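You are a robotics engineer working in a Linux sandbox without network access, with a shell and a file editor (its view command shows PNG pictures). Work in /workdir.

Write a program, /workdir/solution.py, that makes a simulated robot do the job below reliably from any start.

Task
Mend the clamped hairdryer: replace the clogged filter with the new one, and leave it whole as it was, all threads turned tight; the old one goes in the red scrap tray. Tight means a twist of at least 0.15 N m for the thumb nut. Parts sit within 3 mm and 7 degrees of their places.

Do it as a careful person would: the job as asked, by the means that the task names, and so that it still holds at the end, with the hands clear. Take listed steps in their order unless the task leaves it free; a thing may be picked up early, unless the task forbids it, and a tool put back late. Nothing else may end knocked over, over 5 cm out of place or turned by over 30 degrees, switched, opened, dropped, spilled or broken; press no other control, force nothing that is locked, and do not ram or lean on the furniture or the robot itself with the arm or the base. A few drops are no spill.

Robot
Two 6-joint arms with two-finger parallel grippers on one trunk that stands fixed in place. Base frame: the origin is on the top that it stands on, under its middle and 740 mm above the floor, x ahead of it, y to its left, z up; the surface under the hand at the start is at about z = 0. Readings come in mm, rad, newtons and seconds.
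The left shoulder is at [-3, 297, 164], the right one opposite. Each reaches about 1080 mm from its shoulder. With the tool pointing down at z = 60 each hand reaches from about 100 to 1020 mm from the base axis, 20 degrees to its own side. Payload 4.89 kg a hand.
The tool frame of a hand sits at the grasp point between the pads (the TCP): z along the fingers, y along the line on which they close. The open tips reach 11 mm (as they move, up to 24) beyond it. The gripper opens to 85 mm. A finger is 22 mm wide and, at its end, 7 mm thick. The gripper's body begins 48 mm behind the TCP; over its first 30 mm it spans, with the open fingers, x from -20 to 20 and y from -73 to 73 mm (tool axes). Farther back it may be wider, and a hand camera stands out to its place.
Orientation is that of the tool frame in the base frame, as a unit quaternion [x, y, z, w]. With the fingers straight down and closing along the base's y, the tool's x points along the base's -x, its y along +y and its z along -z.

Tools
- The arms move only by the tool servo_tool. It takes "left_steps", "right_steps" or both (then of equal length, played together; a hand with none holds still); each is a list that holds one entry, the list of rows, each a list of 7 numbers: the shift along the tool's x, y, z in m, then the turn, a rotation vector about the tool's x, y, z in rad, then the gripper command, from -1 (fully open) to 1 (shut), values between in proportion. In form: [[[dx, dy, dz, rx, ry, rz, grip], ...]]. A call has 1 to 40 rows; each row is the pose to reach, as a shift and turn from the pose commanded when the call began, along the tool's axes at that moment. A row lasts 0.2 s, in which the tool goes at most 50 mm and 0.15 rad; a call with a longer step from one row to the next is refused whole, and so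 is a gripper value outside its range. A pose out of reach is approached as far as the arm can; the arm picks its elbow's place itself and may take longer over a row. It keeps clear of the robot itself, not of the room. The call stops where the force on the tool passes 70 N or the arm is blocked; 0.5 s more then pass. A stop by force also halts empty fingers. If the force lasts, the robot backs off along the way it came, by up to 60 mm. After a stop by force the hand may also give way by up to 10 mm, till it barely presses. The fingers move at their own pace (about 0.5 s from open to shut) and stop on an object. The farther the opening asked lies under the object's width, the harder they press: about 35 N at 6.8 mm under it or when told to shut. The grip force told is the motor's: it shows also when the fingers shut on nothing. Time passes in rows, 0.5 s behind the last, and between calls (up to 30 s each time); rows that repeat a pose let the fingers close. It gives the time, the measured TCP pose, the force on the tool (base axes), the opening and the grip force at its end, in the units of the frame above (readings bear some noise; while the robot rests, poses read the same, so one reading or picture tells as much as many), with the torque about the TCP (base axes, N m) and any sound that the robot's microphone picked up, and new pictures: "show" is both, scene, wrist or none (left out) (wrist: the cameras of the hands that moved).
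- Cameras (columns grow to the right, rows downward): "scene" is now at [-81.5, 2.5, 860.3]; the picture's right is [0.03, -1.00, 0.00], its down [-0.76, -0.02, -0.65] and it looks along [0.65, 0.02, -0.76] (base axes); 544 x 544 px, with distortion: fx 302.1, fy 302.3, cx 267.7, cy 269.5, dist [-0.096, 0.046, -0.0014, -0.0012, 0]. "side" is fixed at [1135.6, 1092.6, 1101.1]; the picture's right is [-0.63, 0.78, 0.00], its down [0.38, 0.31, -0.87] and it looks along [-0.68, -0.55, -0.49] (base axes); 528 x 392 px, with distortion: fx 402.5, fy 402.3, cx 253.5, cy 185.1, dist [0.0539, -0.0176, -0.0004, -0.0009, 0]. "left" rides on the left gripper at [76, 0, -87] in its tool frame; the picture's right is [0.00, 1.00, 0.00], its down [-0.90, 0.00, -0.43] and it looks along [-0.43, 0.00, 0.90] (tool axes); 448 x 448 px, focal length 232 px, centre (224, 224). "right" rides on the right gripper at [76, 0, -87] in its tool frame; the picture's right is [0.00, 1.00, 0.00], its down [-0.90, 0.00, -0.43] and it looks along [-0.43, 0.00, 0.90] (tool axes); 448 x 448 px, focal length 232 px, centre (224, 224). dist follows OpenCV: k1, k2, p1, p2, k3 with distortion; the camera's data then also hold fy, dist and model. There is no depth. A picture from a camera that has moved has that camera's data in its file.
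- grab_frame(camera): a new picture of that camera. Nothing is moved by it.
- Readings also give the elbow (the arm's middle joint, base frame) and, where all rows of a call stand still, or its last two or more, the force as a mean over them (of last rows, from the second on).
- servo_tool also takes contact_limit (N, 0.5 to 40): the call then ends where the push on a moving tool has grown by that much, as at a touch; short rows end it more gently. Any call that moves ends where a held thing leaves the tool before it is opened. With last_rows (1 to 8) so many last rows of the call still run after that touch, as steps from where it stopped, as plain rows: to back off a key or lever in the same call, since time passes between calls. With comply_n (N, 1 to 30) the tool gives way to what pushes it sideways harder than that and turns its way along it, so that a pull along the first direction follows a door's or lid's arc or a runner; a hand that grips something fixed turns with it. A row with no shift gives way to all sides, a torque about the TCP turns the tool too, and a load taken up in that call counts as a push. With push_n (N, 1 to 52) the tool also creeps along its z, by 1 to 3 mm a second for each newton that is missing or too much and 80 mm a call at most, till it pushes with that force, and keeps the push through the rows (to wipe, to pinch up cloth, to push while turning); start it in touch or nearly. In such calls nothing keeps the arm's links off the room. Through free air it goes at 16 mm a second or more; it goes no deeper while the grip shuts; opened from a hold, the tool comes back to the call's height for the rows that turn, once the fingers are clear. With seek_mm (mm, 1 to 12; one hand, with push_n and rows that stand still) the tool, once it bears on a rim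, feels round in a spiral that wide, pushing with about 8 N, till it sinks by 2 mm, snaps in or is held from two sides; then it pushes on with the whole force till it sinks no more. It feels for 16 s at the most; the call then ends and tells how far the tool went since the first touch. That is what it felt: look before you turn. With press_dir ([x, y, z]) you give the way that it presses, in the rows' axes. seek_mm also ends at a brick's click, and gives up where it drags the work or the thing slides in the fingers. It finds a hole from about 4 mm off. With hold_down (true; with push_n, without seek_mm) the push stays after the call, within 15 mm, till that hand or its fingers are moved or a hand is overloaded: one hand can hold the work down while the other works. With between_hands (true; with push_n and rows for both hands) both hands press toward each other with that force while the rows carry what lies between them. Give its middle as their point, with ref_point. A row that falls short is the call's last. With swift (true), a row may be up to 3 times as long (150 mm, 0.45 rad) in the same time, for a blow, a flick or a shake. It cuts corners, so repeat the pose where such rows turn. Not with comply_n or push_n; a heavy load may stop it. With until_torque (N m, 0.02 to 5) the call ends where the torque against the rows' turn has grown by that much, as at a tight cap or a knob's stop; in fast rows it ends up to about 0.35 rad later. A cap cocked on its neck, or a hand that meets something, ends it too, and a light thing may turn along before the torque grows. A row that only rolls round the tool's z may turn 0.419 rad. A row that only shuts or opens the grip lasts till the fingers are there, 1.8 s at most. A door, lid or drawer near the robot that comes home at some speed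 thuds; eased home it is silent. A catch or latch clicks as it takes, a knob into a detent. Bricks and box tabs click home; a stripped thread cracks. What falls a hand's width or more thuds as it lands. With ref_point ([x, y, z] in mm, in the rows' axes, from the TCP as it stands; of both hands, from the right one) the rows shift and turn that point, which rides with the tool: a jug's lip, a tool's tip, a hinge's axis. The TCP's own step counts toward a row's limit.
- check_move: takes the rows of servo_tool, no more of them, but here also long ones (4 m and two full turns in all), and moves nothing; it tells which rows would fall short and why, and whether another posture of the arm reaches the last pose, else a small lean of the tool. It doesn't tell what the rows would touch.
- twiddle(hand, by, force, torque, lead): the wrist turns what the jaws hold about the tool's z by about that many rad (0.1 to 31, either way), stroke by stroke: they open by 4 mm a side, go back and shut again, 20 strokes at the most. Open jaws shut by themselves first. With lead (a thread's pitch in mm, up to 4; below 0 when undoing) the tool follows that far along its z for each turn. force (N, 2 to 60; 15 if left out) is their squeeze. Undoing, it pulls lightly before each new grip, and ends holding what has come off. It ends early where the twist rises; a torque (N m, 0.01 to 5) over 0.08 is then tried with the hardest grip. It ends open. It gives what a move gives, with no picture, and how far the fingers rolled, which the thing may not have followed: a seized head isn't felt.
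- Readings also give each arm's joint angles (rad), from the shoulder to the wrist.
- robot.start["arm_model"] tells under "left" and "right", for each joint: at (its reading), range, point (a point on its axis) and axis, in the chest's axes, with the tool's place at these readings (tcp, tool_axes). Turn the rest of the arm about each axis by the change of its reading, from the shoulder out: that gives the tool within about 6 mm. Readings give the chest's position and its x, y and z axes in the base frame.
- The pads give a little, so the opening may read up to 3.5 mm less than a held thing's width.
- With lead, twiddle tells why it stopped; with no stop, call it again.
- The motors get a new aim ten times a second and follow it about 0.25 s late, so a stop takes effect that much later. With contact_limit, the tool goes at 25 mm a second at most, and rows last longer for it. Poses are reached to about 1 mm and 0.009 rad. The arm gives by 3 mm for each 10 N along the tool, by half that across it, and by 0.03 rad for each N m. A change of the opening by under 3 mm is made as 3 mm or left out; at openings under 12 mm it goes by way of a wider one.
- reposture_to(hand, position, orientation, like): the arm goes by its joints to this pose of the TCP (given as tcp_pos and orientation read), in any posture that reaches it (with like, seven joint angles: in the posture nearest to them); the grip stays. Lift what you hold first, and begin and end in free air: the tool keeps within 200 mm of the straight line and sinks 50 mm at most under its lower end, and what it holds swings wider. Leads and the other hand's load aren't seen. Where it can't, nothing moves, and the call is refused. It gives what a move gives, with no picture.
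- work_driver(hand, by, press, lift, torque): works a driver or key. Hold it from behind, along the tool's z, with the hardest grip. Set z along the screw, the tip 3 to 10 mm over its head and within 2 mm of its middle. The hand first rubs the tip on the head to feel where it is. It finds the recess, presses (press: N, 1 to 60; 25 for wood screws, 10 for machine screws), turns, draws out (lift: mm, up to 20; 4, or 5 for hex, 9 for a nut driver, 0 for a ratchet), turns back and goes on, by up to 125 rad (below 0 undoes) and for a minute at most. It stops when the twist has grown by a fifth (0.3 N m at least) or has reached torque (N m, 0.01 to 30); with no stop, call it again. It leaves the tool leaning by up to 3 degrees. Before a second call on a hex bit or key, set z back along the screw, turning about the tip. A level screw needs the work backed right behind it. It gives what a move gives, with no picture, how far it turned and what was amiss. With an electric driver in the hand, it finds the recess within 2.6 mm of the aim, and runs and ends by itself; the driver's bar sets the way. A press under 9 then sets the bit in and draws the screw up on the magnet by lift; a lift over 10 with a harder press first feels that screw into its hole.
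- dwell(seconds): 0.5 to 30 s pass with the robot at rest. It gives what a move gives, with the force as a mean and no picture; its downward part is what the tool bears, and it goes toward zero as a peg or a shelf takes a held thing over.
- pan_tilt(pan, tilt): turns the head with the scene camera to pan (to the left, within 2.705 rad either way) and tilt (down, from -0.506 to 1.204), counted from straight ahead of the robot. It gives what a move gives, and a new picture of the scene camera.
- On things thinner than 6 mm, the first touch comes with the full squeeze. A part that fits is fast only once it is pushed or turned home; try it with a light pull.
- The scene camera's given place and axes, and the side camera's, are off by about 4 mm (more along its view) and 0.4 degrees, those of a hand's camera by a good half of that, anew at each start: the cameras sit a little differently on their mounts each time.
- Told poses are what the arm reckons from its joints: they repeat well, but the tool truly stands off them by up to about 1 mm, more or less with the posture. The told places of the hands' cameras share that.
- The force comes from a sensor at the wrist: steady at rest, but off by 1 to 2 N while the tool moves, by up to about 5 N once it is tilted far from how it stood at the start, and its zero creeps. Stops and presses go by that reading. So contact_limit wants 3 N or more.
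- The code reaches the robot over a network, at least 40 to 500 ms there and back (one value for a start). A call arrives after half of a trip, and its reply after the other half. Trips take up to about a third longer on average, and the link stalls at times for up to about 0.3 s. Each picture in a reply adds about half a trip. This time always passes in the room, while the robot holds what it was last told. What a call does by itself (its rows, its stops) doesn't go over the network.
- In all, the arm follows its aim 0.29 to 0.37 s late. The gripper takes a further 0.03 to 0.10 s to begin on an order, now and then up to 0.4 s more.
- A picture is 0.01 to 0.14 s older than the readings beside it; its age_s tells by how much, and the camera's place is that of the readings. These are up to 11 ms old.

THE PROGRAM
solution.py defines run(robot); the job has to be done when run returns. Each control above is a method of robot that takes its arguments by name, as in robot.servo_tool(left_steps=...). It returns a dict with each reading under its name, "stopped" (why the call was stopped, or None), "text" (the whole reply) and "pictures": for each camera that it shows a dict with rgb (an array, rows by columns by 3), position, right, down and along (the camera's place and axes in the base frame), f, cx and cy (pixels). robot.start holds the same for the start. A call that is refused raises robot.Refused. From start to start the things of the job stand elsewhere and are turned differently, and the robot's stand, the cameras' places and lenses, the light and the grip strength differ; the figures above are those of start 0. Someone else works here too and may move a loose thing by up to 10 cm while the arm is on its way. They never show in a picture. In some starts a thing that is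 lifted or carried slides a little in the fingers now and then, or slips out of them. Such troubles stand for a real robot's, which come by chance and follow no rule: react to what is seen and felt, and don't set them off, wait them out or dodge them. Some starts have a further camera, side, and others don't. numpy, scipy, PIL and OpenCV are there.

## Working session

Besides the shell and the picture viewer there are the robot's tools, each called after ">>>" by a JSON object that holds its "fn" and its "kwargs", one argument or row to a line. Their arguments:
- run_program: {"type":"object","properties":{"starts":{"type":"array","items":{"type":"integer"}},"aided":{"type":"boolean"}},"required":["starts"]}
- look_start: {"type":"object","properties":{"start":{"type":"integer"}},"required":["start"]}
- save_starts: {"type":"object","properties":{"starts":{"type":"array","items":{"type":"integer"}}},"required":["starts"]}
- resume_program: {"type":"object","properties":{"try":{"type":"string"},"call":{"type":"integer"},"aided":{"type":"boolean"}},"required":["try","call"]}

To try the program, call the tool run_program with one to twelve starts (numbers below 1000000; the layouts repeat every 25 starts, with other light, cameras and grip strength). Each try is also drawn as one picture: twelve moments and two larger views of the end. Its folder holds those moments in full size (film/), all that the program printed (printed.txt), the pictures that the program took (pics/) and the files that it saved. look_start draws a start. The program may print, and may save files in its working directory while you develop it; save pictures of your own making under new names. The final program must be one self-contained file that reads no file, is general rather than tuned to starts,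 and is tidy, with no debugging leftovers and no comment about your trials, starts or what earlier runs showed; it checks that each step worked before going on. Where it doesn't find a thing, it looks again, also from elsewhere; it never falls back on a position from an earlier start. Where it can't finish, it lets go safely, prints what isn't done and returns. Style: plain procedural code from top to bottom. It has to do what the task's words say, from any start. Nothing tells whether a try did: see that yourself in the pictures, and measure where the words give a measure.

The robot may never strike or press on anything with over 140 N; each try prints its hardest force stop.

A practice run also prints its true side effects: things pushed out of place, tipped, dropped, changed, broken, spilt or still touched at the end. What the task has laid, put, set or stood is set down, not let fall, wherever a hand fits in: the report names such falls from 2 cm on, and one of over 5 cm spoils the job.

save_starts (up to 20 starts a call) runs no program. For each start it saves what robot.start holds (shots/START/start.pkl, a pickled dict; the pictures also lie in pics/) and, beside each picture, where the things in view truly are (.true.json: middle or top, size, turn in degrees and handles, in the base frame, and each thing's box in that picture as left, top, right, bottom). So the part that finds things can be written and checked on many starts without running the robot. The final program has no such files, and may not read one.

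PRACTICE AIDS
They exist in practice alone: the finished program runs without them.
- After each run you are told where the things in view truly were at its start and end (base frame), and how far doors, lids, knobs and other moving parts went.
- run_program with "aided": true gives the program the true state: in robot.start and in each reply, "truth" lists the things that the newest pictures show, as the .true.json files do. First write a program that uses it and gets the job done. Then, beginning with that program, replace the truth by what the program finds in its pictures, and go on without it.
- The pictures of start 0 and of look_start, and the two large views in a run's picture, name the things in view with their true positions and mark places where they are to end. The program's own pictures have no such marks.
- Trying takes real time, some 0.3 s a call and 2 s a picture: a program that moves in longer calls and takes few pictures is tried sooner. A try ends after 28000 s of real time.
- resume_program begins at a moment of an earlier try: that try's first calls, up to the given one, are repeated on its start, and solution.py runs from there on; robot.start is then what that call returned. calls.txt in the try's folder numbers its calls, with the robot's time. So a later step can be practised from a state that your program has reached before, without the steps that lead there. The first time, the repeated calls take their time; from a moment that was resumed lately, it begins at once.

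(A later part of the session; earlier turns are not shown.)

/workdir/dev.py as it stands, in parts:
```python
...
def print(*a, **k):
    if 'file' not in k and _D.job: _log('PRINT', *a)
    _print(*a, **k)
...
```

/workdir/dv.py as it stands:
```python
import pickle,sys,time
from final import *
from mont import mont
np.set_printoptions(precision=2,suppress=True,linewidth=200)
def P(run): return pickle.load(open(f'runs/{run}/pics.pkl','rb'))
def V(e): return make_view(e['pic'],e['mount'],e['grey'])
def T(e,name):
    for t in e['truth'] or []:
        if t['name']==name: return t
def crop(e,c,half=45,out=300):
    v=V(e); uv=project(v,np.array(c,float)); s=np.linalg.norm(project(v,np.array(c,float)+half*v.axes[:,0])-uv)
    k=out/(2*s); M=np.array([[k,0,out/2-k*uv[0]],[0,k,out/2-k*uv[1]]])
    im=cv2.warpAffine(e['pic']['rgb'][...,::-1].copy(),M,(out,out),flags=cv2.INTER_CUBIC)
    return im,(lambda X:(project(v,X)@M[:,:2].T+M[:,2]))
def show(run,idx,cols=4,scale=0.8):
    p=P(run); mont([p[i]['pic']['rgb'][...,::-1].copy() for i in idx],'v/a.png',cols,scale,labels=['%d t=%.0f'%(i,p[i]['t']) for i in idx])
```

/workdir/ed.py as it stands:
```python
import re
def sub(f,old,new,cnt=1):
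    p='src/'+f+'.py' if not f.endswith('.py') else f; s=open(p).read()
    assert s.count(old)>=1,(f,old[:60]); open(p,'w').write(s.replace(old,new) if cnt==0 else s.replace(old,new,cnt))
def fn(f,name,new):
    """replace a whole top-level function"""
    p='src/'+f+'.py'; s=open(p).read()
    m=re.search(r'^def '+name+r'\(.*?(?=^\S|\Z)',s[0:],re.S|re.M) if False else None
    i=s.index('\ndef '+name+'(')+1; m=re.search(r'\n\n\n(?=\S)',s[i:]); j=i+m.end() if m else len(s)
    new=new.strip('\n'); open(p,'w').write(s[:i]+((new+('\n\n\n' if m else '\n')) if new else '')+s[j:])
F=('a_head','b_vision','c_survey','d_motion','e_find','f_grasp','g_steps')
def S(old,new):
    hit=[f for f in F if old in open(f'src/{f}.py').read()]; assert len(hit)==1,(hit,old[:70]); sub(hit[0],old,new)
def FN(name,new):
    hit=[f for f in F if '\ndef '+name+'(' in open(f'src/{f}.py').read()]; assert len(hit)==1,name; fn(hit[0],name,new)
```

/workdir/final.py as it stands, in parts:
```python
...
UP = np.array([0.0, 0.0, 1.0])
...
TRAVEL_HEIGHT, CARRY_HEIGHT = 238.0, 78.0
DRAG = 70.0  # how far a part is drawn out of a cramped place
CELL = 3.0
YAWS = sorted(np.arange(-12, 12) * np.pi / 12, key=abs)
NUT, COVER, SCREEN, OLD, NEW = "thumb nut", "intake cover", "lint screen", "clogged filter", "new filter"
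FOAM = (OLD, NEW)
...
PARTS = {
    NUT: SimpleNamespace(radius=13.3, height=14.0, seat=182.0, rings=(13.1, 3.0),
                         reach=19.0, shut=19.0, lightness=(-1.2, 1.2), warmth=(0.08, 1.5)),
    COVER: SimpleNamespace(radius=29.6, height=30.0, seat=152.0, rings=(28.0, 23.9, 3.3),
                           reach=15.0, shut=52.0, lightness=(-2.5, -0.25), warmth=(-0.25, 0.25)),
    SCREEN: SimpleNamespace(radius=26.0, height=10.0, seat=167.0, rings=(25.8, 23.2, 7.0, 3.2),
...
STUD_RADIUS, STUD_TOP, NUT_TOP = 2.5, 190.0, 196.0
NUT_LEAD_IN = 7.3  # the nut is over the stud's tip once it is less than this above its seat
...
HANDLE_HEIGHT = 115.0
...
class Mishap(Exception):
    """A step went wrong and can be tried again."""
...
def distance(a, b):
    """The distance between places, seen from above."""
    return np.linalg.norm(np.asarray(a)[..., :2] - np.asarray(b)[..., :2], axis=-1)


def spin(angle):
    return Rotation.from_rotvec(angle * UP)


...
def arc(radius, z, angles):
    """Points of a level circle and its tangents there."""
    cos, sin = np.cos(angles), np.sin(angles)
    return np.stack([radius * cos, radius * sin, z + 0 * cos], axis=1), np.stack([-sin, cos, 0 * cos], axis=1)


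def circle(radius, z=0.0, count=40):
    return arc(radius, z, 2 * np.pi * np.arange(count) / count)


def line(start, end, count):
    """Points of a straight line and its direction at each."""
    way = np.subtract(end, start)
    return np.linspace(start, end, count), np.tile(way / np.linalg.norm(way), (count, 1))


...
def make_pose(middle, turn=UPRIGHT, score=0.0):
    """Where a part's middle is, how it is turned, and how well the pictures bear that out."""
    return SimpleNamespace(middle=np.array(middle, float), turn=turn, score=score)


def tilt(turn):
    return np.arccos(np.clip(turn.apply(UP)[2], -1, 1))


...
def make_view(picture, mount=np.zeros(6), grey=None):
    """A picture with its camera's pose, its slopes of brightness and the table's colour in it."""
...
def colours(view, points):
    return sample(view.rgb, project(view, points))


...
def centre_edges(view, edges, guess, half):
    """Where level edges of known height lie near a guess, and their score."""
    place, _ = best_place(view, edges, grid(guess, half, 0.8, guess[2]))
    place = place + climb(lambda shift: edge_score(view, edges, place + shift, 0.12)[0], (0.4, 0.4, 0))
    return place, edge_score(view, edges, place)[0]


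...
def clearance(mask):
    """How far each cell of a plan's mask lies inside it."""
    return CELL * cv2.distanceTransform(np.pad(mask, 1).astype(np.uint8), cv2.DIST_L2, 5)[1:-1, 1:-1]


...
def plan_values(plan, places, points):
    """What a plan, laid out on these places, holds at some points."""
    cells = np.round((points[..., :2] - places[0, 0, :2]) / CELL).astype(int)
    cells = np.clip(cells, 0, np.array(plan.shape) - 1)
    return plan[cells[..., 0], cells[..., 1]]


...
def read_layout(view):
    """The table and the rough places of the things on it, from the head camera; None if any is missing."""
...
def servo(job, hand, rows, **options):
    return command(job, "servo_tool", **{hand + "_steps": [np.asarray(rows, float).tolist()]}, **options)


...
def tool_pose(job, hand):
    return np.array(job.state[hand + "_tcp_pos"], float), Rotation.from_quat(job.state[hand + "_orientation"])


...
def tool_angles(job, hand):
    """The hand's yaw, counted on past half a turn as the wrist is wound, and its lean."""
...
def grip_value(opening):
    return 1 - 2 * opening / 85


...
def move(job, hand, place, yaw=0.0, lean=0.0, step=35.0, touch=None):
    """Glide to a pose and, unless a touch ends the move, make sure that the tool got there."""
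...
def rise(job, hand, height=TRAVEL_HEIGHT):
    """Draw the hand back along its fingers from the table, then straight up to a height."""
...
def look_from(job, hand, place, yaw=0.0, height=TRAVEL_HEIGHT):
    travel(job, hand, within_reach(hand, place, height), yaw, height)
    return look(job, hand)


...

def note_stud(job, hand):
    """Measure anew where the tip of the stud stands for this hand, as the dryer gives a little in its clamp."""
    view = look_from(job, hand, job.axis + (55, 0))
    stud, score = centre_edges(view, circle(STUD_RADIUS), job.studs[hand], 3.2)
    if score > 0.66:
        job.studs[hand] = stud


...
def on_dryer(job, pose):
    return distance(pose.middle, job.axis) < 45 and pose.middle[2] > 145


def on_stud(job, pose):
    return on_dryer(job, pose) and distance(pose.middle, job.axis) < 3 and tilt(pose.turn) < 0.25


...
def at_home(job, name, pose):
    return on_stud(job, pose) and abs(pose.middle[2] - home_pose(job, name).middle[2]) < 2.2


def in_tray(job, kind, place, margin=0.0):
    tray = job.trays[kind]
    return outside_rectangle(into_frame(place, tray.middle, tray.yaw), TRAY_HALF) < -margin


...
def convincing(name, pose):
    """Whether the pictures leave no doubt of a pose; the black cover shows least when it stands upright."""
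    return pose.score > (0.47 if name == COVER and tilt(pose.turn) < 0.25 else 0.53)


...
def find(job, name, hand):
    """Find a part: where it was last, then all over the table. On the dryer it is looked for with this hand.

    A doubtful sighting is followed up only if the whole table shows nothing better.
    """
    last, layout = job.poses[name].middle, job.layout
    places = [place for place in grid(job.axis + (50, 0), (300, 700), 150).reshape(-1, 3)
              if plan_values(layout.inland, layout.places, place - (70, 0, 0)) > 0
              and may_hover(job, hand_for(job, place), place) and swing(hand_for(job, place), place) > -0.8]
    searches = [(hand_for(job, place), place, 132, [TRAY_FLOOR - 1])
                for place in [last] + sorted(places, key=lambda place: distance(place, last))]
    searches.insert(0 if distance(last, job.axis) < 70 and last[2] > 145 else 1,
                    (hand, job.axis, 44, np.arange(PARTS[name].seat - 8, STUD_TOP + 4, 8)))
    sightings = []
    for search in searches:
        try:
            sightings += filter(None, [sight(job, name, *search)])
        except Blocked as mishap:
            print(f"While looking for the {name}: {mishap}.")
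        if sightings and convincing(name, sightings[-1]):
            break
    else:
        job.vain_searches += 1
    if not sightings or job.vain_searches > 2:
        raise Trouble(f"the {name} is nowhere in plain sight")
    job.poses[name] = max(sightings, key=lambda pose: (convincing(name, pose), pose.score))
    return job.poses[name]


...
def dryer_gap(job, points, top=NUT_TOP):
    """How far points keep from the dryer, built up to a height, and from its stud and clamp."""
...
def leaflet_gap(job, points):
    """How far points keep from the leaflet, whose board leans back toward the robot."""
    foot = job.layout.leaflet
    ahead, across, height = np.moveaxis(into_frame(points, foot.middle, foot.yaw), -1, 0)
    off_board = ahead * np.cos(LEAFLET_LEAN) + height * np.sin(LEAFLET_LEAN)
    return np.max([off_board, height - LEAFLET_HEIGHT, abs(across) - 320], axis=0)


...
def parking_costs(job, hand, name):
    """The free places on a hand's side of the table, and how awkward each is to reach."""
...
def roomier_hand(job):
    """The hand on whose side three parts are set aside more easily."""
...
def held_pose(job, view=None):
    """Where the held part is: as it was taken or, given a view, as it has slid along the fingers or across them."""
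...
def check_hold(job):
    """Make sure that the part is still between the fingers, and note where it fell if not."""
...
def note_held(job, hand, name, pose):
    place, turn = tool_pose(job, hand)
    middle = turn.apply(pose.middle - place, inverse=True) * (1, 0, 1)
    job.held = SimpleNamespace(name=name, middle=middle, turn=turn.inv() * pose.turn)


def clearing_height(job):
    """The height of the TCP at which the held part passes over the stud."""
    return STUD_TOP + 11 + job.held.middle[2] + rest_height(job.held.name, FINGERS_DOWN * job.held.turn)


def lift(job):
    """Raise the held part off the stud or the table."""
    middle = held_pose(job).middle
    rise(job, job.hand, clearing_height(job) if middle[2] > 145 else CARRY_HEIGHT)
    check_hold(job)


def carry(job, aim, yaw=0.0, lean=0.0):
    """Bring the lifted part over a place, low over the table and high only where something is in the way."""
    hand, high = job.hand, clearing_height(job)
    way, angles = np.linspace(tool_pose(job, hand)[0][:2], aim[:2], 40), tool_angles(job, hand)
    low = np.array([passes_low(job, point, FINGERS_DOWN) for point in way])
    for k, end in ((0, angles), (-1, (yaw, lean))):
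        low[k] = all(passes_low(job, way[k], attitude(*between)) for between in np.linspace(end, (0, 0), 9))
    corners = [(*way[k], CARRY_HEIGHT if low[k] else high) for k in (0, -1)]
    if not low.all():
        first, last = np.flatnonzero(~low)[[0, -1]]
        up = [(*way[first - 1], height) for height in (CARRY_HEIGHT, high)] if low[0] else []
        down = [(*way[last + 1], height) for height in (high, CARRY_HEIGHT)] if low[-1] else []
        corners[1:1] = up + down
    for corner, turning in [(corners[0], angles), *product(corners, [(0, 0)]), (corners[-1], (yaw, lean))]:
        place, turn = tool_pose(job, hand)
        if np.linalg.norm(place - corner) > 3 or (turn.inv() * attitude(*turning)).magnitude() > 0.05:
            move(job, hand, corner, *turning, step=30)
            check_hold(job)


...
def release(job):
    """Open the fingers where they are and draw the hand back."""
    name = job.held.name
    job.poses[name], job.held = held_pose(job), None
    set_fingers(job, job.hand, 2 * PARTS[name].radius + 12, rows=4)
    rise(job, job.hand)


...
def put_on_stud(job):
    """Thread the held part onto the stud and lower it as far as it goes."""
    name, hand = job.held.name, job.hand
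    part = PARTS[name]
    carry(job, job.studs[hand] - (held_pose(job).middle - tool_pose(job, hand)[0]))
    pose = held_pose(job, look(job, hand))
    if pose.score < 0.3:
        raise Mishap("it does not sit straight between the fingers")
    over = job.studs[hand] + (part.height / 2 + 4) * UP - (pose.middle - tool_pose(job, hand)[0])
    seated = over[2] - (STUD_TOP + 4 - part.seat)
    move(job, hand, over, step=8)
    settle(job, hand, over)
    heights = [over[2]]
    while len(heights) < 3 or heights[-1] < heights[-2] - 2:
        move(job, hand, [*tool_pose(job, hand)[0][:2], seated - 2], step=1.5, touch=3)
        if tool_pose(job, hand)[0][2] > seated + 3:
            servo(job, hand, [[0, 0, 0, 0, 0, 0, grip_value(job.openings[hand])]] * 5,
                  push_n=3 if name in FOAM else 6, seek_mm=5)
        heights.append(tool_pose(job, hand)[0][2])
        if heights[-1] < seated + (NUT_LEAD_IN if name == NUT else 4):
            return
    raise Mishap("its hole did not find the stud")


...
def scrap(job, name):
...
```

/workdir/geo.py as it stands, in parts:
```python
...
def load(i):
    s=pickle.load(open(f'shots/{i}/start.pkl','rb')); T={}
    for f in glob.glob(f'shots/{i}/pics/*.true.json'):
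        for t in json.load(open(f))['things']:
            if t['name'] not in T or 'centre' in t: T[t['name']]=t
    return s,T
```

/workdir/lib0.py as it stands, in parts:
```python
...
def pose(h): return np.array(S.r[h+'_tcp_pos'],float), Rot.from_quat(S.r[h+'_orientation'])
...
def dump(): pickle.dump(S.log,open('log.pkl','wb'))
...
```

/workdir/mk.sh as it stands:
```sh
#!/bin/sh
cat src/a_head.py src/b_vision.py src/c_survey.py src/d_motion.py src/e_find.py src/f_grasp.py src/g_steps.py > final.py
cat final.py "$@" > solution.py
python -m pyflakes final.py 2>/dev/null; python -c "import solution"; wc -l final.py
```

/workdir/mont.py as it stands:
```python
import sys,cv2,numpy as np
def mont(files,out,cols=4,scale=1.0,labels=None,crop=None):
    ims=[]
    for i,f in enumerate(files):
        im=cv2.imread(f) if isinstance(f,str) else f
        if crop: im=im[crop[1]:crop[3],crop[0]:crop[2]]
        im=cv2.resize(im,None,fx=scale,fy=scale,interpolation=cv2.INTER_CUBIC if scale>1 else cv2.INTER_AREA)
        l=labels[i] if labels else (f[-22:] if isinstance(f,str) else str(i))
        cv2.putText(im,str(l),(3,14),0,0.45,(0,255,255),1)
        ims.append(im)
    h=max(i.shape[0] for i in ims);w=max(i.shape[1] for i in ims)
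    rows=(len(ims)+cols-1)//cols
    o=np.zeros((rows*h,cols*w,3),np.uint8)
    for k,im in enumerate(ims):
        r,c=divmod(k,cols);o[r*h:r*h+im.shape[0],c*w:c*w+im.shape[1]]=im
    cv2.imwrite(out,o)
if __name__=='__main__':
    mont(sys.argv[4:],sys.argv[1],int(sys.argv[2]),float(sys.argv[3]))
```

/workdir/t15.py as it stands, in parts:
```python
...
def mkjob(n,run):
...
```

```bash
cd /workdir && cat > e11.py <<'EOF'
from ed import *
import re
S('''DRAG = 70.0  # how far a part is drawn out of a cramped place
''','''BYWAY = 72.0  # how far from the dryer's axis a carried part is clear of the barrel
DRAG = 70.0  # how far a part is drawn out of a cramped place
''')
FN('note_stud','''
def follow_dryer(job, hand, place):
    """Note that a hand sees the stud at this place now: the dryer shifts with its clamp if it is pushed."""
    shift = place[:2] - job.studs[hand][:2]
    job.axis = job.axis + shift
    for stud in job.studs.values():
        stud[:2] += shift


def note_stud(job, hand):
    """Measure anew where the tip of the stud stands."""
    view = look_from(job, hand, job.axis + (55, 0))
    stud, score = centre_edges(view, circle(STUD_RADIUS), job.studs[hand], 3.2)
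    if score > 0.66:
        follow_dryer(job, hand, stud)
''')
FN('on_stud','''
def on_stud(job, name, pose):
    """Whether a part stands upright on the dryer, so near the axis that the stud must be within it."""
    return on_dryer(job, pose) and distance(pose.middle, job.axis) < PARTS[name].radius - 2 and tilt(pose.turn) < 0.25
''')
for f in F:
    p=f'src/{f}.py'; s=open(p).read(); open(p,'w').write(s.replace('on_stud(job, pose)','on_stud(job, name, pose)'))
S('''    job.poses[name] = max(sightings, key=lambda pose: (convincing(name, pose), pose.score))
    return job.poses[name]
''','''    job.poses[name] = pose = max(sightings, key=lambda pose: (convincing(name, pose), pose.score))
    seated = on_stud(job, name, pose) if name == NUT else at_home(job, name, pose)
    if seated and convincing(name, pose) and distance(pose.middle, job.studs[hand]) > 2.5:
        follow_dryer(job, hand, pose.middle)
    return pose
''')
FN('lift','''
def lift(job):
    """Raise the held part off the stud or the table. The nut is first tried with a light pull."""
    hand, middle = job.hand, held_pose(job).middle
    if job.held.name == NUT and middle[2] > 145:
        place, angles = tool_pose(job, hand)[0], tool_angles(job, hand)
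        if move(job, hand, place + 6 * UP, *angles, step=2, touch=6):
            move(job, hand, place, *angles, step=2)
            release(job)
            follow_dryer(job, hand, middle)
            raise Mishap("it is still on its thread")
    rise(job, hand, clearing_height(job) if middle[2] > 145 else CARRY_HEIGHT)
    check_hold(job)
''')
S('''def carry(job, aim, yaw=0.0, lean=0.0):
    """Bring the lifted part over a place, low over the table and high only where something is in the way."""
''','''def byway(job, place):
    """The point beside the dryer by which the held part goes to or from a place: off the handle, facing the table."""
    layout, axis = job.layout, np.array([*job.axis, HANDLE_HEIGHT])

    def risk(angle):
        bend = axis + spin(angle).apply([BYWAY, 0, 0])
        beyond = axis + np.stack([arc(radius, 0, angle + np.linspace(-0.9, 0.9, 9))[0] for radius in (120, 190, 260)])
        off_table = plan_values(layout.inland, layout.places, beyond) < 20
        over_dryer = dryer_gap(job, np.linspace(bend, [*place[:2], HANDLE_HEIGHT], 40)) < PARTS[job.held.name].radius
        return 600 * off_table.mean() + distance(bend, place) * (0.1 + over_dryer.mean())

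    return axis + spin(min(YAWS, key=risk)).apply([BYWAY, 0, 0])


def carry(job, aim, yaw=0.0, lean=0.0):
    """Bring the lifted part over a place."""
    near, far = sorted((tool_pose(job, job.hand)[0], aim), key=lambda end: distance(end, job.axis))
    if distance(near, job.axis) < 20 and distance(far, job.axis) > BYWAY:
        carry_straight(job, byway(job, far))
    carry_straight(job, aim, yaw, lean)


def carry_straight(job, aim, yaw=0.0, lean=0.0):
    """Carry the part along a line, low over the table and high only where something is in the way."""
''')
S('''    heights = [over[2]]
    while len(heights) < 3 or heights[-1] < heights[-2] - 2:
        move(job, hand, [*tool_pose(job, hand)[0][:2], seated - 2], step=1.5, touch=3)
        if tool_pose(job, hand)[0][2] > seated + 3:
            servo(job, hand, [[0, 0, 0, 0, 0, 0, grip_value(job.openings[hand])]] * 5,
                  push_n=3 if name in FOAM else 6, seek_mm=5)
        heights.append(tool_pose(job, hand)[0][2])
        if heights[-1] < seated + (NUT_LEAD_IN if name == NUT else 4):
            return
''','''    heights, low_enough = [over[2]], seated + (NUT_LEAD_IN if name == NUT else 4)
    while len(heights) < 3 or heights[-1] < heights[-2] - 2:
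        move(job, hand, [*tool_pose(job, hand)[0][:2], seated - 2], step=1.5, touch=3)
        if tool_pose(job, hand)[0][2] > low_enough:
            servo(job, hand, [[0, 0, 0, 0, 0, 0, grip_value(job.openings[hand])]] * 5,
                  push_n=3 if name in FOAM else 6, seek_mm=4)
        heights.append(tool_pose(job, hand)[0][2])
        if heights[-1] <= low_enough:
            return
''')
EOF
python e11.py && ./mk.sh && awk 'length>120{print FILENAME": "FNR": "length": "$0}' final.py; grep -n "on_stud(" final.py; cat t15.py | head -40; grep -h -B1 " seek " runs/02[012]*/dev.txt | grep -v "^--" | sed 's/F \[.*\] w/w/' | cut -c1-90 | awk '$0 !~ /w 2[56]\./' | head -40
```

```text
1516 final.py
747:def on_stud(job, name, pose):
757:    return on_stud(job, name, pose) and abs(pose.middle[2] - home_pose(job, name).middle[2]) < 2.2
783:    return make_pose(pose.middle, turn, pose.score) if on_stud(job, name, pose) else pose
917:    seated = on_stud(job, name, pose) if name == NUT else at_home(job, name, pose)
1016:    if on_stud(job, name, pose):
1322:def put_on_stud(job):
1393:    if name == NUT and on_stud(job, name, pose):
1419:        put_on_stud(job)
1430:        put_on_stud(job)
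1447:    if on_stud(job, name, pose):
from dv import *
import re
def mkjob(n,run):
    st=pickle.load(open(f'shots/{n}/start.pkl','rb')); lay=read_layout(make_view(st['pictures']['scene']))
    txt=open(f'runs/{run}/dev.txt').read().split('\n')
    l=[x for x in txt if ' cal ' in x][-1]; a=re.findall(r'\[([^\]]*)\]',l); ax=np.array(a[2].split(),float); h=np.radians(float(re.search(r'handle (-?\d+)',l).group(1)))
    trays={}
    for k in ('scrap','spares'):
        m=[re.search(r'array\(\[([^\]]*)\]\), (-?\d+)',x) for x in txt if 'tray '+k in x]; m=[x for x in m if x][0]
        trays[k]=SimpleNamespace(middle=np.array([*map(float,m.group(1).split(',')),0]),yaw=np.radians(float(m.group(2))))
    return SimpleNamespace(layout=lay,axis=ax,handle=h,trays=trays,poses={},bumps=0)
if __name__=='__main__':
  rng=np.random.default_rng(0)
  for n in (10,2,3,8):
    job=mkjob(n,f'020_start{n}'); res=[]
    for name in (NUT,SCREEN,COVER):
      for side in (0,1):
        r=[]; t0=time.time()
        while len(r)<14:
            turn=spin(rng.uniform(0,6.3))*Rotation.from_rotvec([0,side*np.pi/2,0])
            loc=np.array([rng.uniform(-80,150),rng.uniform(-70,90),0]); c=spin(job.handle).apply(loc)+[*job.axis,0]
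            c[2]=(PLATE_TOP if off_plate(job,c)<0 else 0)+rest_height(name,turn)
            if dryer_gap(job,c+turn.apply(circle(PARTS[name].radius)[0])).min()<-3 or dryer_gap(job,c)<0: continue
            pose=job.poses[name]=make_pose(c,turn)
            g=any(plan_grasps(job,h,name,pose) for h in SIDE)
            d=None if g else plan_drags(job,name,pose)
            r.append('g' if g else 'd' if d else 'X')
            if r[-1]=='X': print('   X',loc[:2].round())
        del job.poses[name]; print(n,name,side,''.join(r),'%.1f'%((time.time()-t0)/14),flush=True)
 532.6     servo_tool right [555.8 -61.  213.9] w 43.2 2.0  stopped in row 6 (right hand):
 550.2     servo_tool right [556.1 -60.6 173.7] w 43.7 3.2 seek 
 572.5     servo_tool right [ 547.7 -151.8  204.3] w 42.9 4.0  stopped in row 12 (right ha
 577.8     servo_tool right [ 547.5 -151.6  196.1] w 43.2 5.3 seek stopped in row 5 (right
 579.3     servo_tool right [ 547.4 -151.5  193.5] w 43.2 3.9  stopped in row 4 (right han
 593.7     servo_tool right [ 547.2 -151.6  174.9] w 43.2 5.0 seek stopped in row 5 (right
 916.2     servo_tool left [ 547.6 -151.1  187.7] w 50.0 42.5  stopped in row 19 (left han
 924.9     servo_tool left [ 547.4 -151.4  185.2] w 50.0 42.4 seek stopped in row 5 (left 
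1212.6     servo_tool left [ 549.1 -152.5  196.8] w 59.1 43.6  stopped in row 22 (left han
1216.8     servo_tool left [ 548.3 -152.3  182.8] w 59.1 44.1 seek stopped in row 5 (left 
 624.7     servo_tool right [604.1  32.8 215.9] w 42.8 1.8  stopped in row 7 (right hand):
 633.5     servo_tool right [603.7  33.1 179. ] w 43.2 2.6 seek stopped in row 5 (right ha
 669.4     servo_tool right [533.2 -49.1 207.8] w 42.0 2.2  stopped in row 13 (right hand)
 683.5     servo_tool right [532.3 -49.  174. ] w 42.3 1.7 seek stopped in row 5 (right ha
 979.4     servo_tool right [532.  -49.4 205.9] w 58.4 24.1  stopped in row 16 (right hand
 990.9     servo_tool right [532.  -49.8 181.8] w 58.4 24.1 seek stopped in row 5 (right h
 790.6     servo_tool right [524.1 -47.7 204.9] w 43.3 2.5  stopped in row 13 (right hand)
 796.6     servo_tool right [523.5 -47.7 186.3] w 43.3 2.4 seek stopped in row 5 (right ha
 612.2     servo_tool right [503.9 -80.7 212.8] w 43.3 1.8  stopped in row 6 (right hand):
 636.5     servo_tool right [504.7 -81.  173.9] w 43.3 2.7 seek 
 930.0     servo_tool left [ 581.2 -179.   217. ] w 52.1 20.8  stopped in row 5 (left hand
 934.4     servo_tool left [ 581.3 -178.8  194.9] w 52.1 21.1 seek stopped in row 5 (left 
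1407.2     servo_tool left [ 547.3 -151.6  205.9] w 59.1 43.7  stopped in row 14 (left han
1423.3     servo_tool left [ 547.2 -150.5  182.5] w 58.9 43.3 seek stopped in row 5 (left 
1961.0     servo_tool right [611.9 -25.1 195.9] w 59.1 18.8  stopped in row 23 (right hand
1979.9     servo_tool right [611.5 -27.4 180.8] w 58.8 18.0 seek 
 792.0     servo_tool right [549.7  13.6 213. ] w 44.0 2.0  stopped in row 6 (right hand):
 815.5     servo_tool right [550.2  12.4 174.2] w 43.6 1.6 seek 
 744.0     servo_tool right [524.9 -46.6 203.7] w 43.7 2.1  stopped in row 12 (right hand)
 751.3     servo_tool right [524.  -46.5 174.2] w 43.7 2.9 seek stopped in row 5 (right ha
 697.1     servo_tool right [505.5 -80.6 212.8] w 43.3 2.1  stopped in row 6 (right hand):
 714.5     servo_tool right [505.6 -81.  175.2] w 43.7 3.0 seek 
 569.0     servo_tool left [554.6 -62.  211.3] w 52.0 34.1  stopped in row 6 (left hand): 
 585.0     servo_tool left [554.9 -60.2 183.4] w 52.0 33.0 seek stopped in row 5 (left han
 903.2     servo_tool left [555.1 -61.1 206.5] w 59.1 34.1  stopped in row 15 (left hand):
 922.7     servo_tool left [554.9 -61.1 182.3] w 59.1 34.0 seek 
 607.6     servo_tool right [ 580.4 -179.5  192.5] w 43.8 2.5  stopped in row 21 (right ha
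 625.1     servo_tool right [ 580.7 -179.4  174.9] w 43.8 2.2 seek 
 742.9     servo_tool right [486.6 -82.6 204.4] w 42.9 1.7  stopped in row 11 (right hand)
 765.0     servo_tool right [484.2 -82.8 173.9] w 42.9 1.3 seek 
```

```bash
cd /workdir && cat > e12.py <<'EOF'
from ed import *
FN('lift','''
def check_loose(job):
    """Try the held nut with a light pull, and leave it if it turns out to be on the stud after all."""
    hand = job.hand
    place, angles = tool_pose(job, hand)[0], tool_angles(job, hand)
    if move(job, hand, place + 6 * UP, *angles, step=2, touch=6):
        move(job, hand, place, *angles, step=2)
        follow_dryer(job, hand, held_pose(job).middle)
        release(job)
        raise Mishap("it is still on its thread")


def lift(job):
    """Raise the held part off the stud or the table."""
    middle = held_pose(job).middle
    rise(job, job.hand, clearing_height(job) if middle[2] > 145 else CARRY_HEIGHT)
    check_hold(job)
''')
S('''    note_held(job, hand, name, pose)
    lift(job)
''','''    note_held(job, hand, name, pose)
    if name == NUT and on_dryer(job, pose):
        check_loose(job)
    lift(job)
''')
EOF
python e12.py && ./mk.sh && cat > t17.py <<'EOF'
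from t15 import *
import matplotlib; 
EOF
cat > t17.py <<'EOF'
from t15 import *
ims=[]
for n,run in ((12,'021_start12'),(9,'022_start9'),(3,'021_start3'),(0,'022_start0'),(13,'022_start13'),(5,'022_start5'),(1,'022_start1'),(6,'022_start6')):
    job=mkjob(n,run); L=job.layout
    im=np.dstack([(L.inland>0)*70+(L.room>0)*70]*3).astype(np.uint8)
    im[dryer_gap(job,L.places+HANDLE_HEIGHT*UP)<0]=(0,0,200); im[dryer_gap(job,L.places+60*UP)<0]=(0,100,200)
    for k in job.trays: im[in_tray(job,k,L.places)]=(200,200,200)
    im[abs(leaflet_gap(job,L.places))<3]=(0,200,200)
    px=lambda p:tuple(int(x) for x in np.round((np.array(p[:2])-L.places[0,0,:2])/CELL)[::-1])
    hand=roomier_hand(job); T=[(OLD,job.trays['scrap'].middle),(NEW,job.trays['spares'].middle)]
    for name in (NUT,COVER,SCREEN):
        pl,c=parking_costs(job,hand,name); job.poses[name]=make_pose(pl[c.argmin()]+7*UP); T.append((name,pl[c.argmin()]))
    for name,p in T:
        job.held=SimpleNamespace(name=name); b=byway(job,p)
        cv2.line(im,px(job.axis),px(b),(0,255,0)); cv2.line(im,px(b),px(p),(255,255,0)); cv2.circle(im,px(p),8,(255,0,255))
    ims.append(im[::-1,::-1][:240,60:470].copy())
mont(ims,'v/a.png',3,1.0)
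EOF
python t17.py
```

```text
1522 final.py
```

View /workdir/v/a.png

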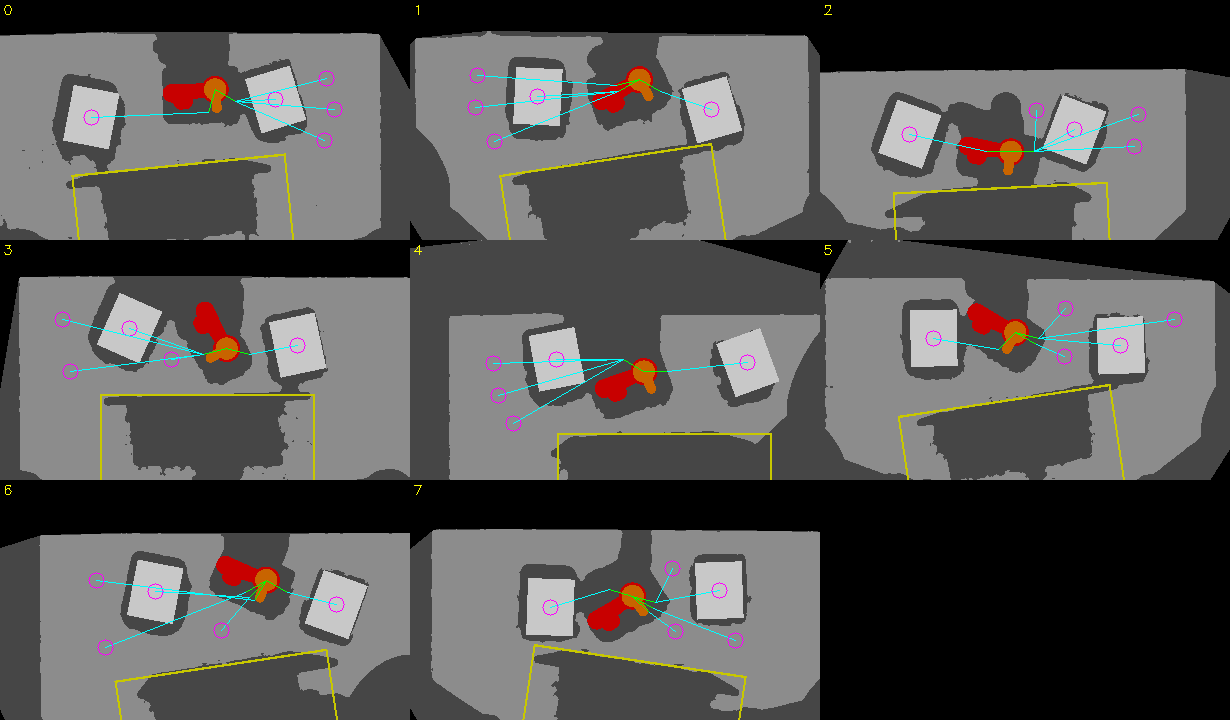

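```bash
cd /workdir && cat > t18.py <<'EOF'
from dv import *
import glob,json
ims=[];labs=[]
for n in [k for k in range(25) if k!=4]:
    st=pickle.load(open(f'shots/{n}/start.pkl','rb')); v=make_view(st['pictures']['scene']); L=read_layout(v)
    if L is None: print(n,'none'); continue
    rgb=colours(v,L.places).astype(np.uint8)[...,::-1].copy()
    for m,c in ((L.inland>0,(0,0,255)),(L.room>0,(0,255,0))):
        cv2.drawContours(rgb,cv2.findContours(m.astype(np.uint8),cv2.RETR_LIST,cv2.CHAIN_APPROX_NONE)[0],-1,c,2)
    ims.append(rgb[::-1,::-1].copy()); labs.append(str(n))
mont(ims,'v/a.png',4,0.6,labels=labs)
EOF
python t18.py
```

```text
(no output)
```

View /workdir/v/a.png

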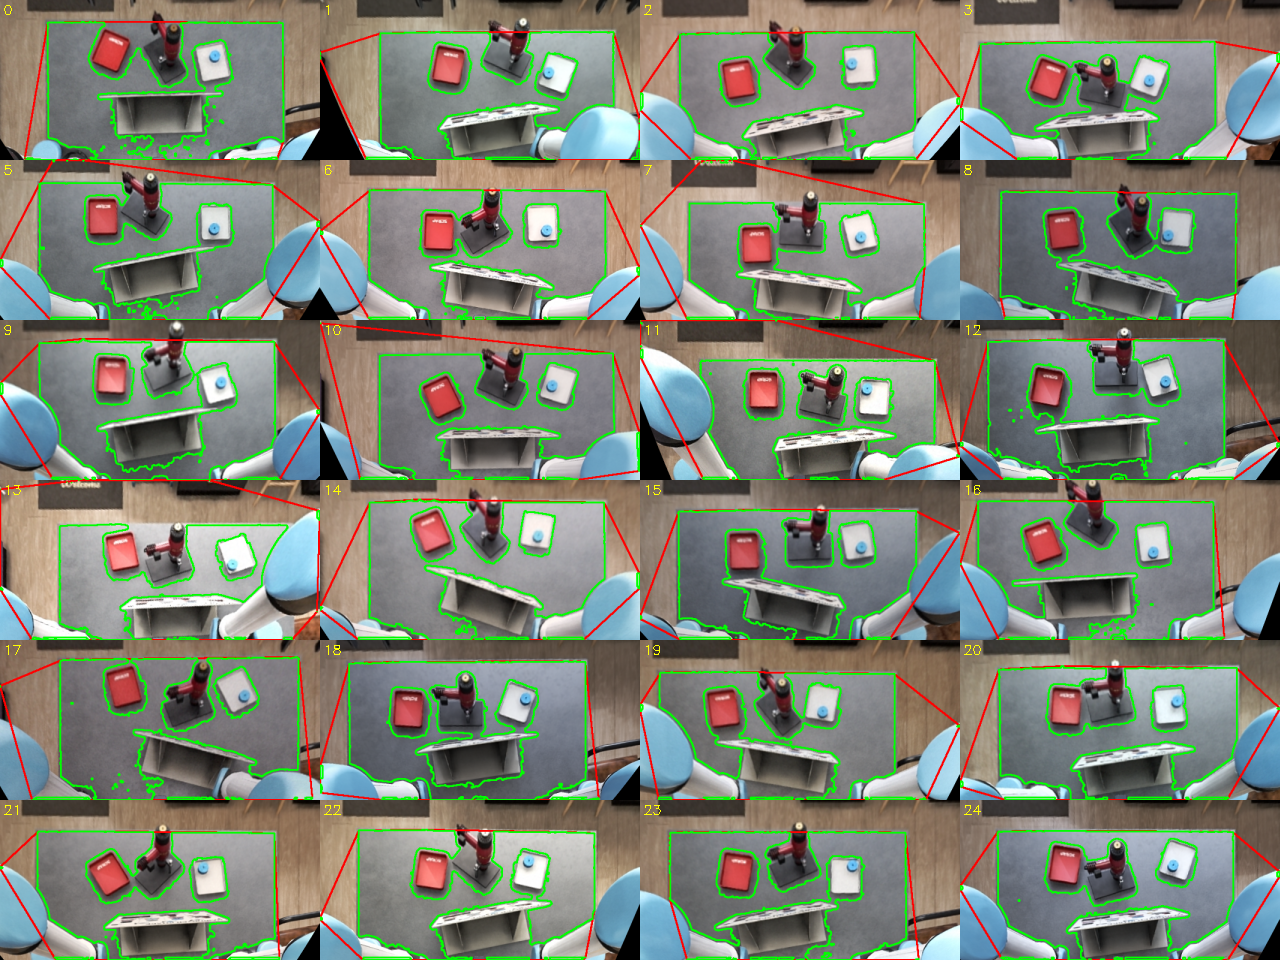

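```bash
cd /workdir && cat > t19.py <<'EOF'
from dv import *
out={}
for n in [k for k in range(25) if k!=4]:
    st=pickle.load(open(f'shots/{n}/start.pkl','rb')); L=read_layout(make_view(st['pictures']['scene']))
    out[n]=np.r_[L.axis,L.scrap[:2],L.spare[:2],L.leaflet.middle[:2],np.degrees(L.leaflet.yaw)]
pickle.dump(out,open(sys.argv[1],'wb'))
EOF
python t19.py /tmp/l0.pkl; python - <<'EOF'
from ed import *
S('''    return smooth & (clearance(~wide) < 16)
''','''    return smooth & (cv2.dilate(wide.astype(np.uint8), cv2.getStructuringElement(cv2.MORPH_ELLIPSE, (11, 11))) > 0)
''')
EOF
./mk.sh; python t19.py /tmp/l1.pkl; python t18.py; python - <<'EOF'
import pickle,numpy as np
a,b=(pickle.load(open(f'/tmp/l{k}.pkl','rb')) for k in (0,1))
for n in a:
    if abs(a[n]-b[n]).max()>1: print(n,(b[n]-a[n]).round(0))
EOF
```

```text
1522 final.py
7 [ 0.  0.  0.  0.  0.  0.  0. -9.  6.]
14 [0. 0. 0. 0. 0. 0. 0. 9. 3.]
```

View /workdir/v/a.png

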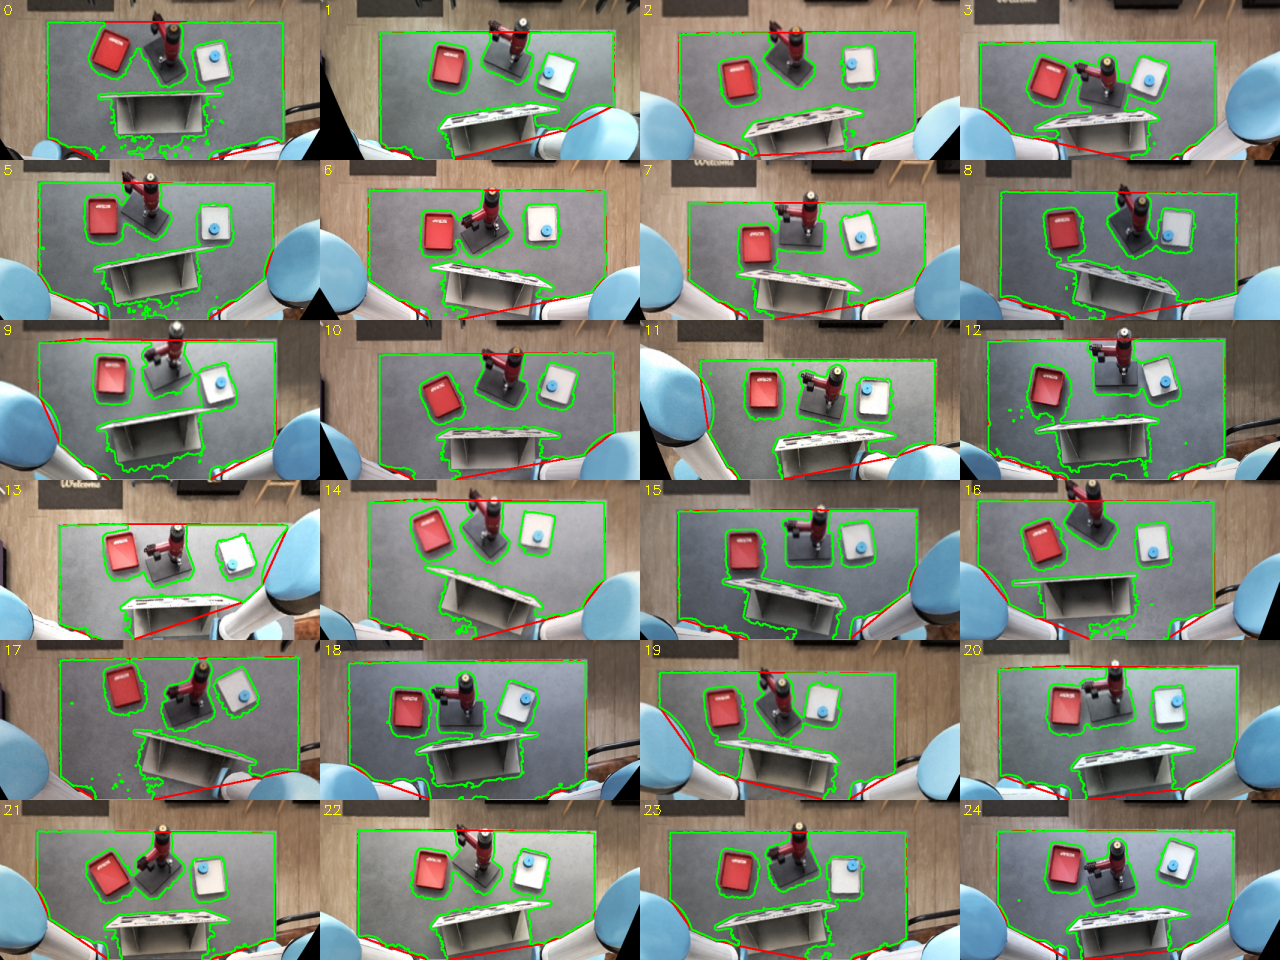

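>>> {"fn": "save_starts", "kwargs": {
  "starts": [1000,1001,1002,1003,1005,1006,1007,1008,1009,1010,1011,1012,1013,1014,1015,1016,1017,1018,1019,1020]
}}

```text
shots/1000: start.pkl, pics/000_scene.true.json, pics/000_right.true.json, pics/000_left.true.json, pics/000_side.true.json
shots/1001: start.pkl, pics/000_scene.true.json, pics/000_right.true.json, pics/000_left.true.json, pics/000_side.true.json
shots/1002: start.pkl, pics/000_scene.true.json, pics/000_right.true.json, pics/000_left.true.json, pics/000_side.true.json
shots/1003: start.pkl, pics/000_scene.true.json, pics/000_right.true.json, pics/000_left.true.json, pics/000_side.true.json
shots/1005: start.pkl, pics/000_scene.true.json, pics/000_right.true.json, pics/000_left.true.json, pics/000_side.true.json
shots/1006: start.pkl, pics/000_scene.true.json, pics/000_right.true.json, pics/000_left.true.json, pics/000_side.true.json
shots/1007: start.pkl, pics/000_scene.true.json, pics/000_right.true.json, pics/000_left.true.json, pics/000_side.true.json
shots/1008: start.pkl, pics/000_scene.true.json, pics/000_right.true.json, pics/000_left.true.json, pics/000_side.true.json
shots/1009: start.pkl, pics/000_scene.true.json, pics/000_right.true.json, pics/000_left.true.json, pics/000_side.true.json
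shots/1010: start.pkl, pics/000_scene.true.json, pics/000_right.true.json, pics/000_left.true.json, pics/000_side.true.json
shots/1011: start.pkl, pics/000_scene.true.json, pics/000_right.true.json, pics/000_left.true.json, pics/000_side.true.json
shots/1012: start.pkl, pics/000_scene.true.json, pics/000_right.true.json, pics/000_left.true.json, pics/000_side.true.json
shots/1013: start.pkl, pics/000_scene.true.json, pics/000_right.true.json, pics/000_left.true.json, pics/000_side.true.json
shots/1014: start.pkl, pics/000_scene.true.json, pics/000_right.true.json, pics/000_left.true.json, pics/000_side.true.json
shots/1015: start.pkl, pics/000_scene.true.json, pics/000_right.true.json, pics/000_left.true.json, pics/000_side.true.json
shots/1016: start.pkl, pics/000_scene.true.json, pics/000_right.true.json, pics/000_left.true.json, pics/000_side.true.json
shots/1017: start.pkl, pics/000_scene.true.json, pics/000_right.true.json, pics/000_left.true.json, pics/000_side.true.json
shots/1018: start.pkl, pics/000_scene.true.json, pics/000_right.true.json, pics/000_left.true.json, pics/000_side.true.json
shots/1019: start.pkl, pics/000_scene.true.json, pics/000_right.true.json, pics/000_left.true.json, pics/000_side.true.json
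shots/1020: start.pkl, pics/000_scene.true.json, pics/000_right.true.json, pics/000_left.true.json, pics/000_side.true.json
```

>>> {"fn": "save_starts", "kwargs": {
  "starts": [1021,1022,1023,1024,1025,1026,1027,1028,1030,1031,1032,1033,1034,1035,1036,1037,1038,1039,1040,1041]
}}

```text
shots/1021: start.pkl, pics/000_scene.true.json, pics/000_right.true.json, pics/000_left.true.json, pics/000_side.true.json
shots/1022: start.pkl, pics/000_scene.true.json, pics/000_right.true.json, pics/000_left.true.json, pics/000_side.true.json
shots/1023: start.pkl, pics/000_scene.true.json, pics/000_right.true.json, pics/000_left.true.json, pics/000_side.true.json
shots/1024: start.pkl, pics/000_scene.true.json, pics/000_right.true.json, pics/000_left.true.json, pics/000_side.true.json
shots/1025: start.pkl, pics/000_scene.true.json, pics/000_right.true.json, pics/000_left.true.json, pics/000_side.true.json
shots/1026: start.pkl, pics/000_scene.true.json, pics/000_right.true.json, pics/000_left.true.json, pics/000_side.true.json
shots/1027: start.pkl, pics/000_scene.true.json, pics/000_right.true.json, pics/000_left.true.json, pics/000_side.true.json
shots/1028: start.pkl, pics/000_scene.true.json, pics/000_right.true.json, pics/000_left.true.json, pics/000_side.true.json
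shots/1030: start.pkl, pics/000_scene.true.json, pics/000_right.true.json, pics/000_left.true.json, pics/000_side.true.json
shots/1031: start.pkl, pics/000_scene.true.json, pics/000_right.true.json, pics/000_left.true.json, pics/000_side.true.json
shots/1032: start.pkl, pics/000_scene.true.json, pics/000_right.true.json, pics/000_left.true.json, pics/000_side.true.json
shots/1033: start.pkl, pics/000_scene.true.json, pics/000_right.true.json, pics/000_left.true.json, pics/000_side.true.json
shots/1034: start.pkl, pics/000_scene.true.json, pics/000_right.true.json, pics/000_left.true.json, pics/000_side.true.json
shots/1035: start.pkl, pics/000_scene.true.json, pics/000_right.true.json, pics/000_left.true.json, pics/000_side.true.json
shots/1036: start.pkl, pics/000_scene.true.json, pics/000_right.true.json, pics/000_left.true.json, pics/000_side.true.json
shots/1037: start.pkl, pics/000_scene.true.json, pics/000_right.true.json, pics/000_left.true.json, pics/000_side.true.json
shots/1038: start.pkl, pics/000_scene.true.json, pics/000_right.true.json, pics/000_left.true.json, pics/000_side.true.json
shots/1039: start.pkl, pics/000_scene.true.json, pics/000_right.true.json, pics/000_left.true.json, pics/000_side.true.json
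shots/1040: start.pkl, pics/000_scene.true.json, pics/000_right.true.json, pics/000_left.true.json, pics/000_side.true.json
shots/1041: start.pkl, pics/000_scene.true.json, pics/000_right.true.json, pics/000_left.true.json, pics/000_side.true.json
```

>>> {"fn": "save_starts", "kwargs": {
  "starts": [1042,1043,1044,1045,1046,1047,1048,1049,1050,1051,1052,1053,1055,1056,1057,1058,1059,1060,1061,1062]
}}

```text
shots/1042: start.pkl, pics/000_scene.true.json, pics/000_right.true.json, pics/000_left.true.json, pics/000_side.true.json
shots/1043: start.pkl, pics/000_scene.true.json, pics/000_right.true.json, pics/000_left.true.json, pics/000_side.true.json
shots/1044: start.pkl, pics/000_scene.true.json, pics/000_right.true.json, pics/000_left.true.json, pics/000_side.true.json
shots/1045: start.pkl, pics/000_scene.true.json, pics/000_right.true.json, pics/000_left.true.json, pics/000_side.true.json
shots/1046: start.pkl, pics/000_scene.true.json, pics/000_right.true.json, pics/000_left.true.json, pics/000_side.true.json
shots/1047: start.pkl, pics/000_scene.true.json, pics/000_right.true.json, pics/000_left.true.json, pics/000_side.true.json
shots/1048: start.pkl, pics/000_scene.true.json, pics/000_right.true.json, pics/000_left.true.json, pics/000_side.true.json
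shots/1049: start.pkl, pics/000_scene.true.json, pics/000_right.true.json, pics/000_left.true.json, pics/000_side.true.json
shots/1050: start.pkl, pics/000_scene.true.json, pics/000_right.true.json, pics/000_left.true.json, pics/000_side.true.json
shots/1051: start.pkl, pics/000_scene.true.json, pics/000_right.true.json, pics/000_left.true.json, pics/000_side.true.json
shots/1052: start.pkl, pics/000_scene.true.json, pics/000_right.true.json, pics/000_left.true.json, pics/000_side.true.json
shots/1053: start.pkl, pics/000_scene.true.json, pics/000_right.true.json, pics/000_left.true.json, pics/000_side.true.json
shots/1055: start.pkl, pics/000_scene.true.json, pics/000_right.true.json, pics/000_left.true.json, pics/000_side.true.json
shots/1056: start.pkl, pics/000_scene.true.json, pics/000_right.true.json, pics/000_left.true.json, pics/000_side.true.json
shots/1057: start.pkl, pics/000_scene.true.json, pics/000_right.true.json, pics/000_left.true.json, pics/000_side.true.json
shots/1058: start.pkl, pics/000_scene.true.json, pics/000_right.true.json, pics/000_left.true.json, pics/000_side.true.json
shots/1059: start.pkl, pics/000_scene.true.json, pics/000_right.true.json, pics/000_left.true.json, pics/000_side.true.json
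shots/1060: start.pkl, pics/000_scene.true.json, pics/000_right.true.json, pics/000_left.true.json, pics/000_side.true.json
shots/1061: start.pkl, pics/000_scene.true.json, pics/000_right.true.json, pics/000_left.true.json, pics/000_side.true.json
shots/1062: start.pkl, pics/000_scene.true.json, pics/000_right.true.json, pics/000_left.true.json, pics/000_side.true.json
```

>>> {"fn": "look_start", "kwargs": {
  "start": 1004
}}

```text
time: 0.0
left_tcp_pos: [512.6, 227.9, 400.9]
left_orientation: [0.0, 1.0, 0.0, 0.0]
left_wrist_force: [0.0, 0.0, 0.0]
left_torque: [-0.01, 0.0, 0.0]
left_width: 85.1
left_grip_force: 0.1
left_joint angles: [0.126, -0.035, 0.0, 1.468, 1.431, 1.571, 0.124]
left_elbow: [44.1, 415.0, 589.2]
right_tcp_pos: [513.5, -282.4, 400.6]
right_orientation: [0.003, 1.0, 0.001, 0.001]
right_wrist_force: [-0.2, 0.1, 0.0]
right_torque: [-0.01, -0.03, -0.01]
right_width: 85.1
right_grip_force: 0.1
right_joint angles: [0.007, -0.08, 0.0, 1.51, 1.431, 1.569, 0.012]
right_elbow: [25.9, -413.1, 588.0]
chest position: [0.0, 0.0, 164.3]
chest axes: [[1.0, 0.0, 0.0], [0.0, 1.0, 0.0], [0.0, 0.0, 1.0]]
head pan, tilt: [-0.117, 0.764]
pictures: runs/027_start1004/pics/000_scene.png, runs/027_start1004/pics/000_right.png, runs/027_start1004/pics/000_left.png, runs/027_start1004/pics/000_side.png
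```

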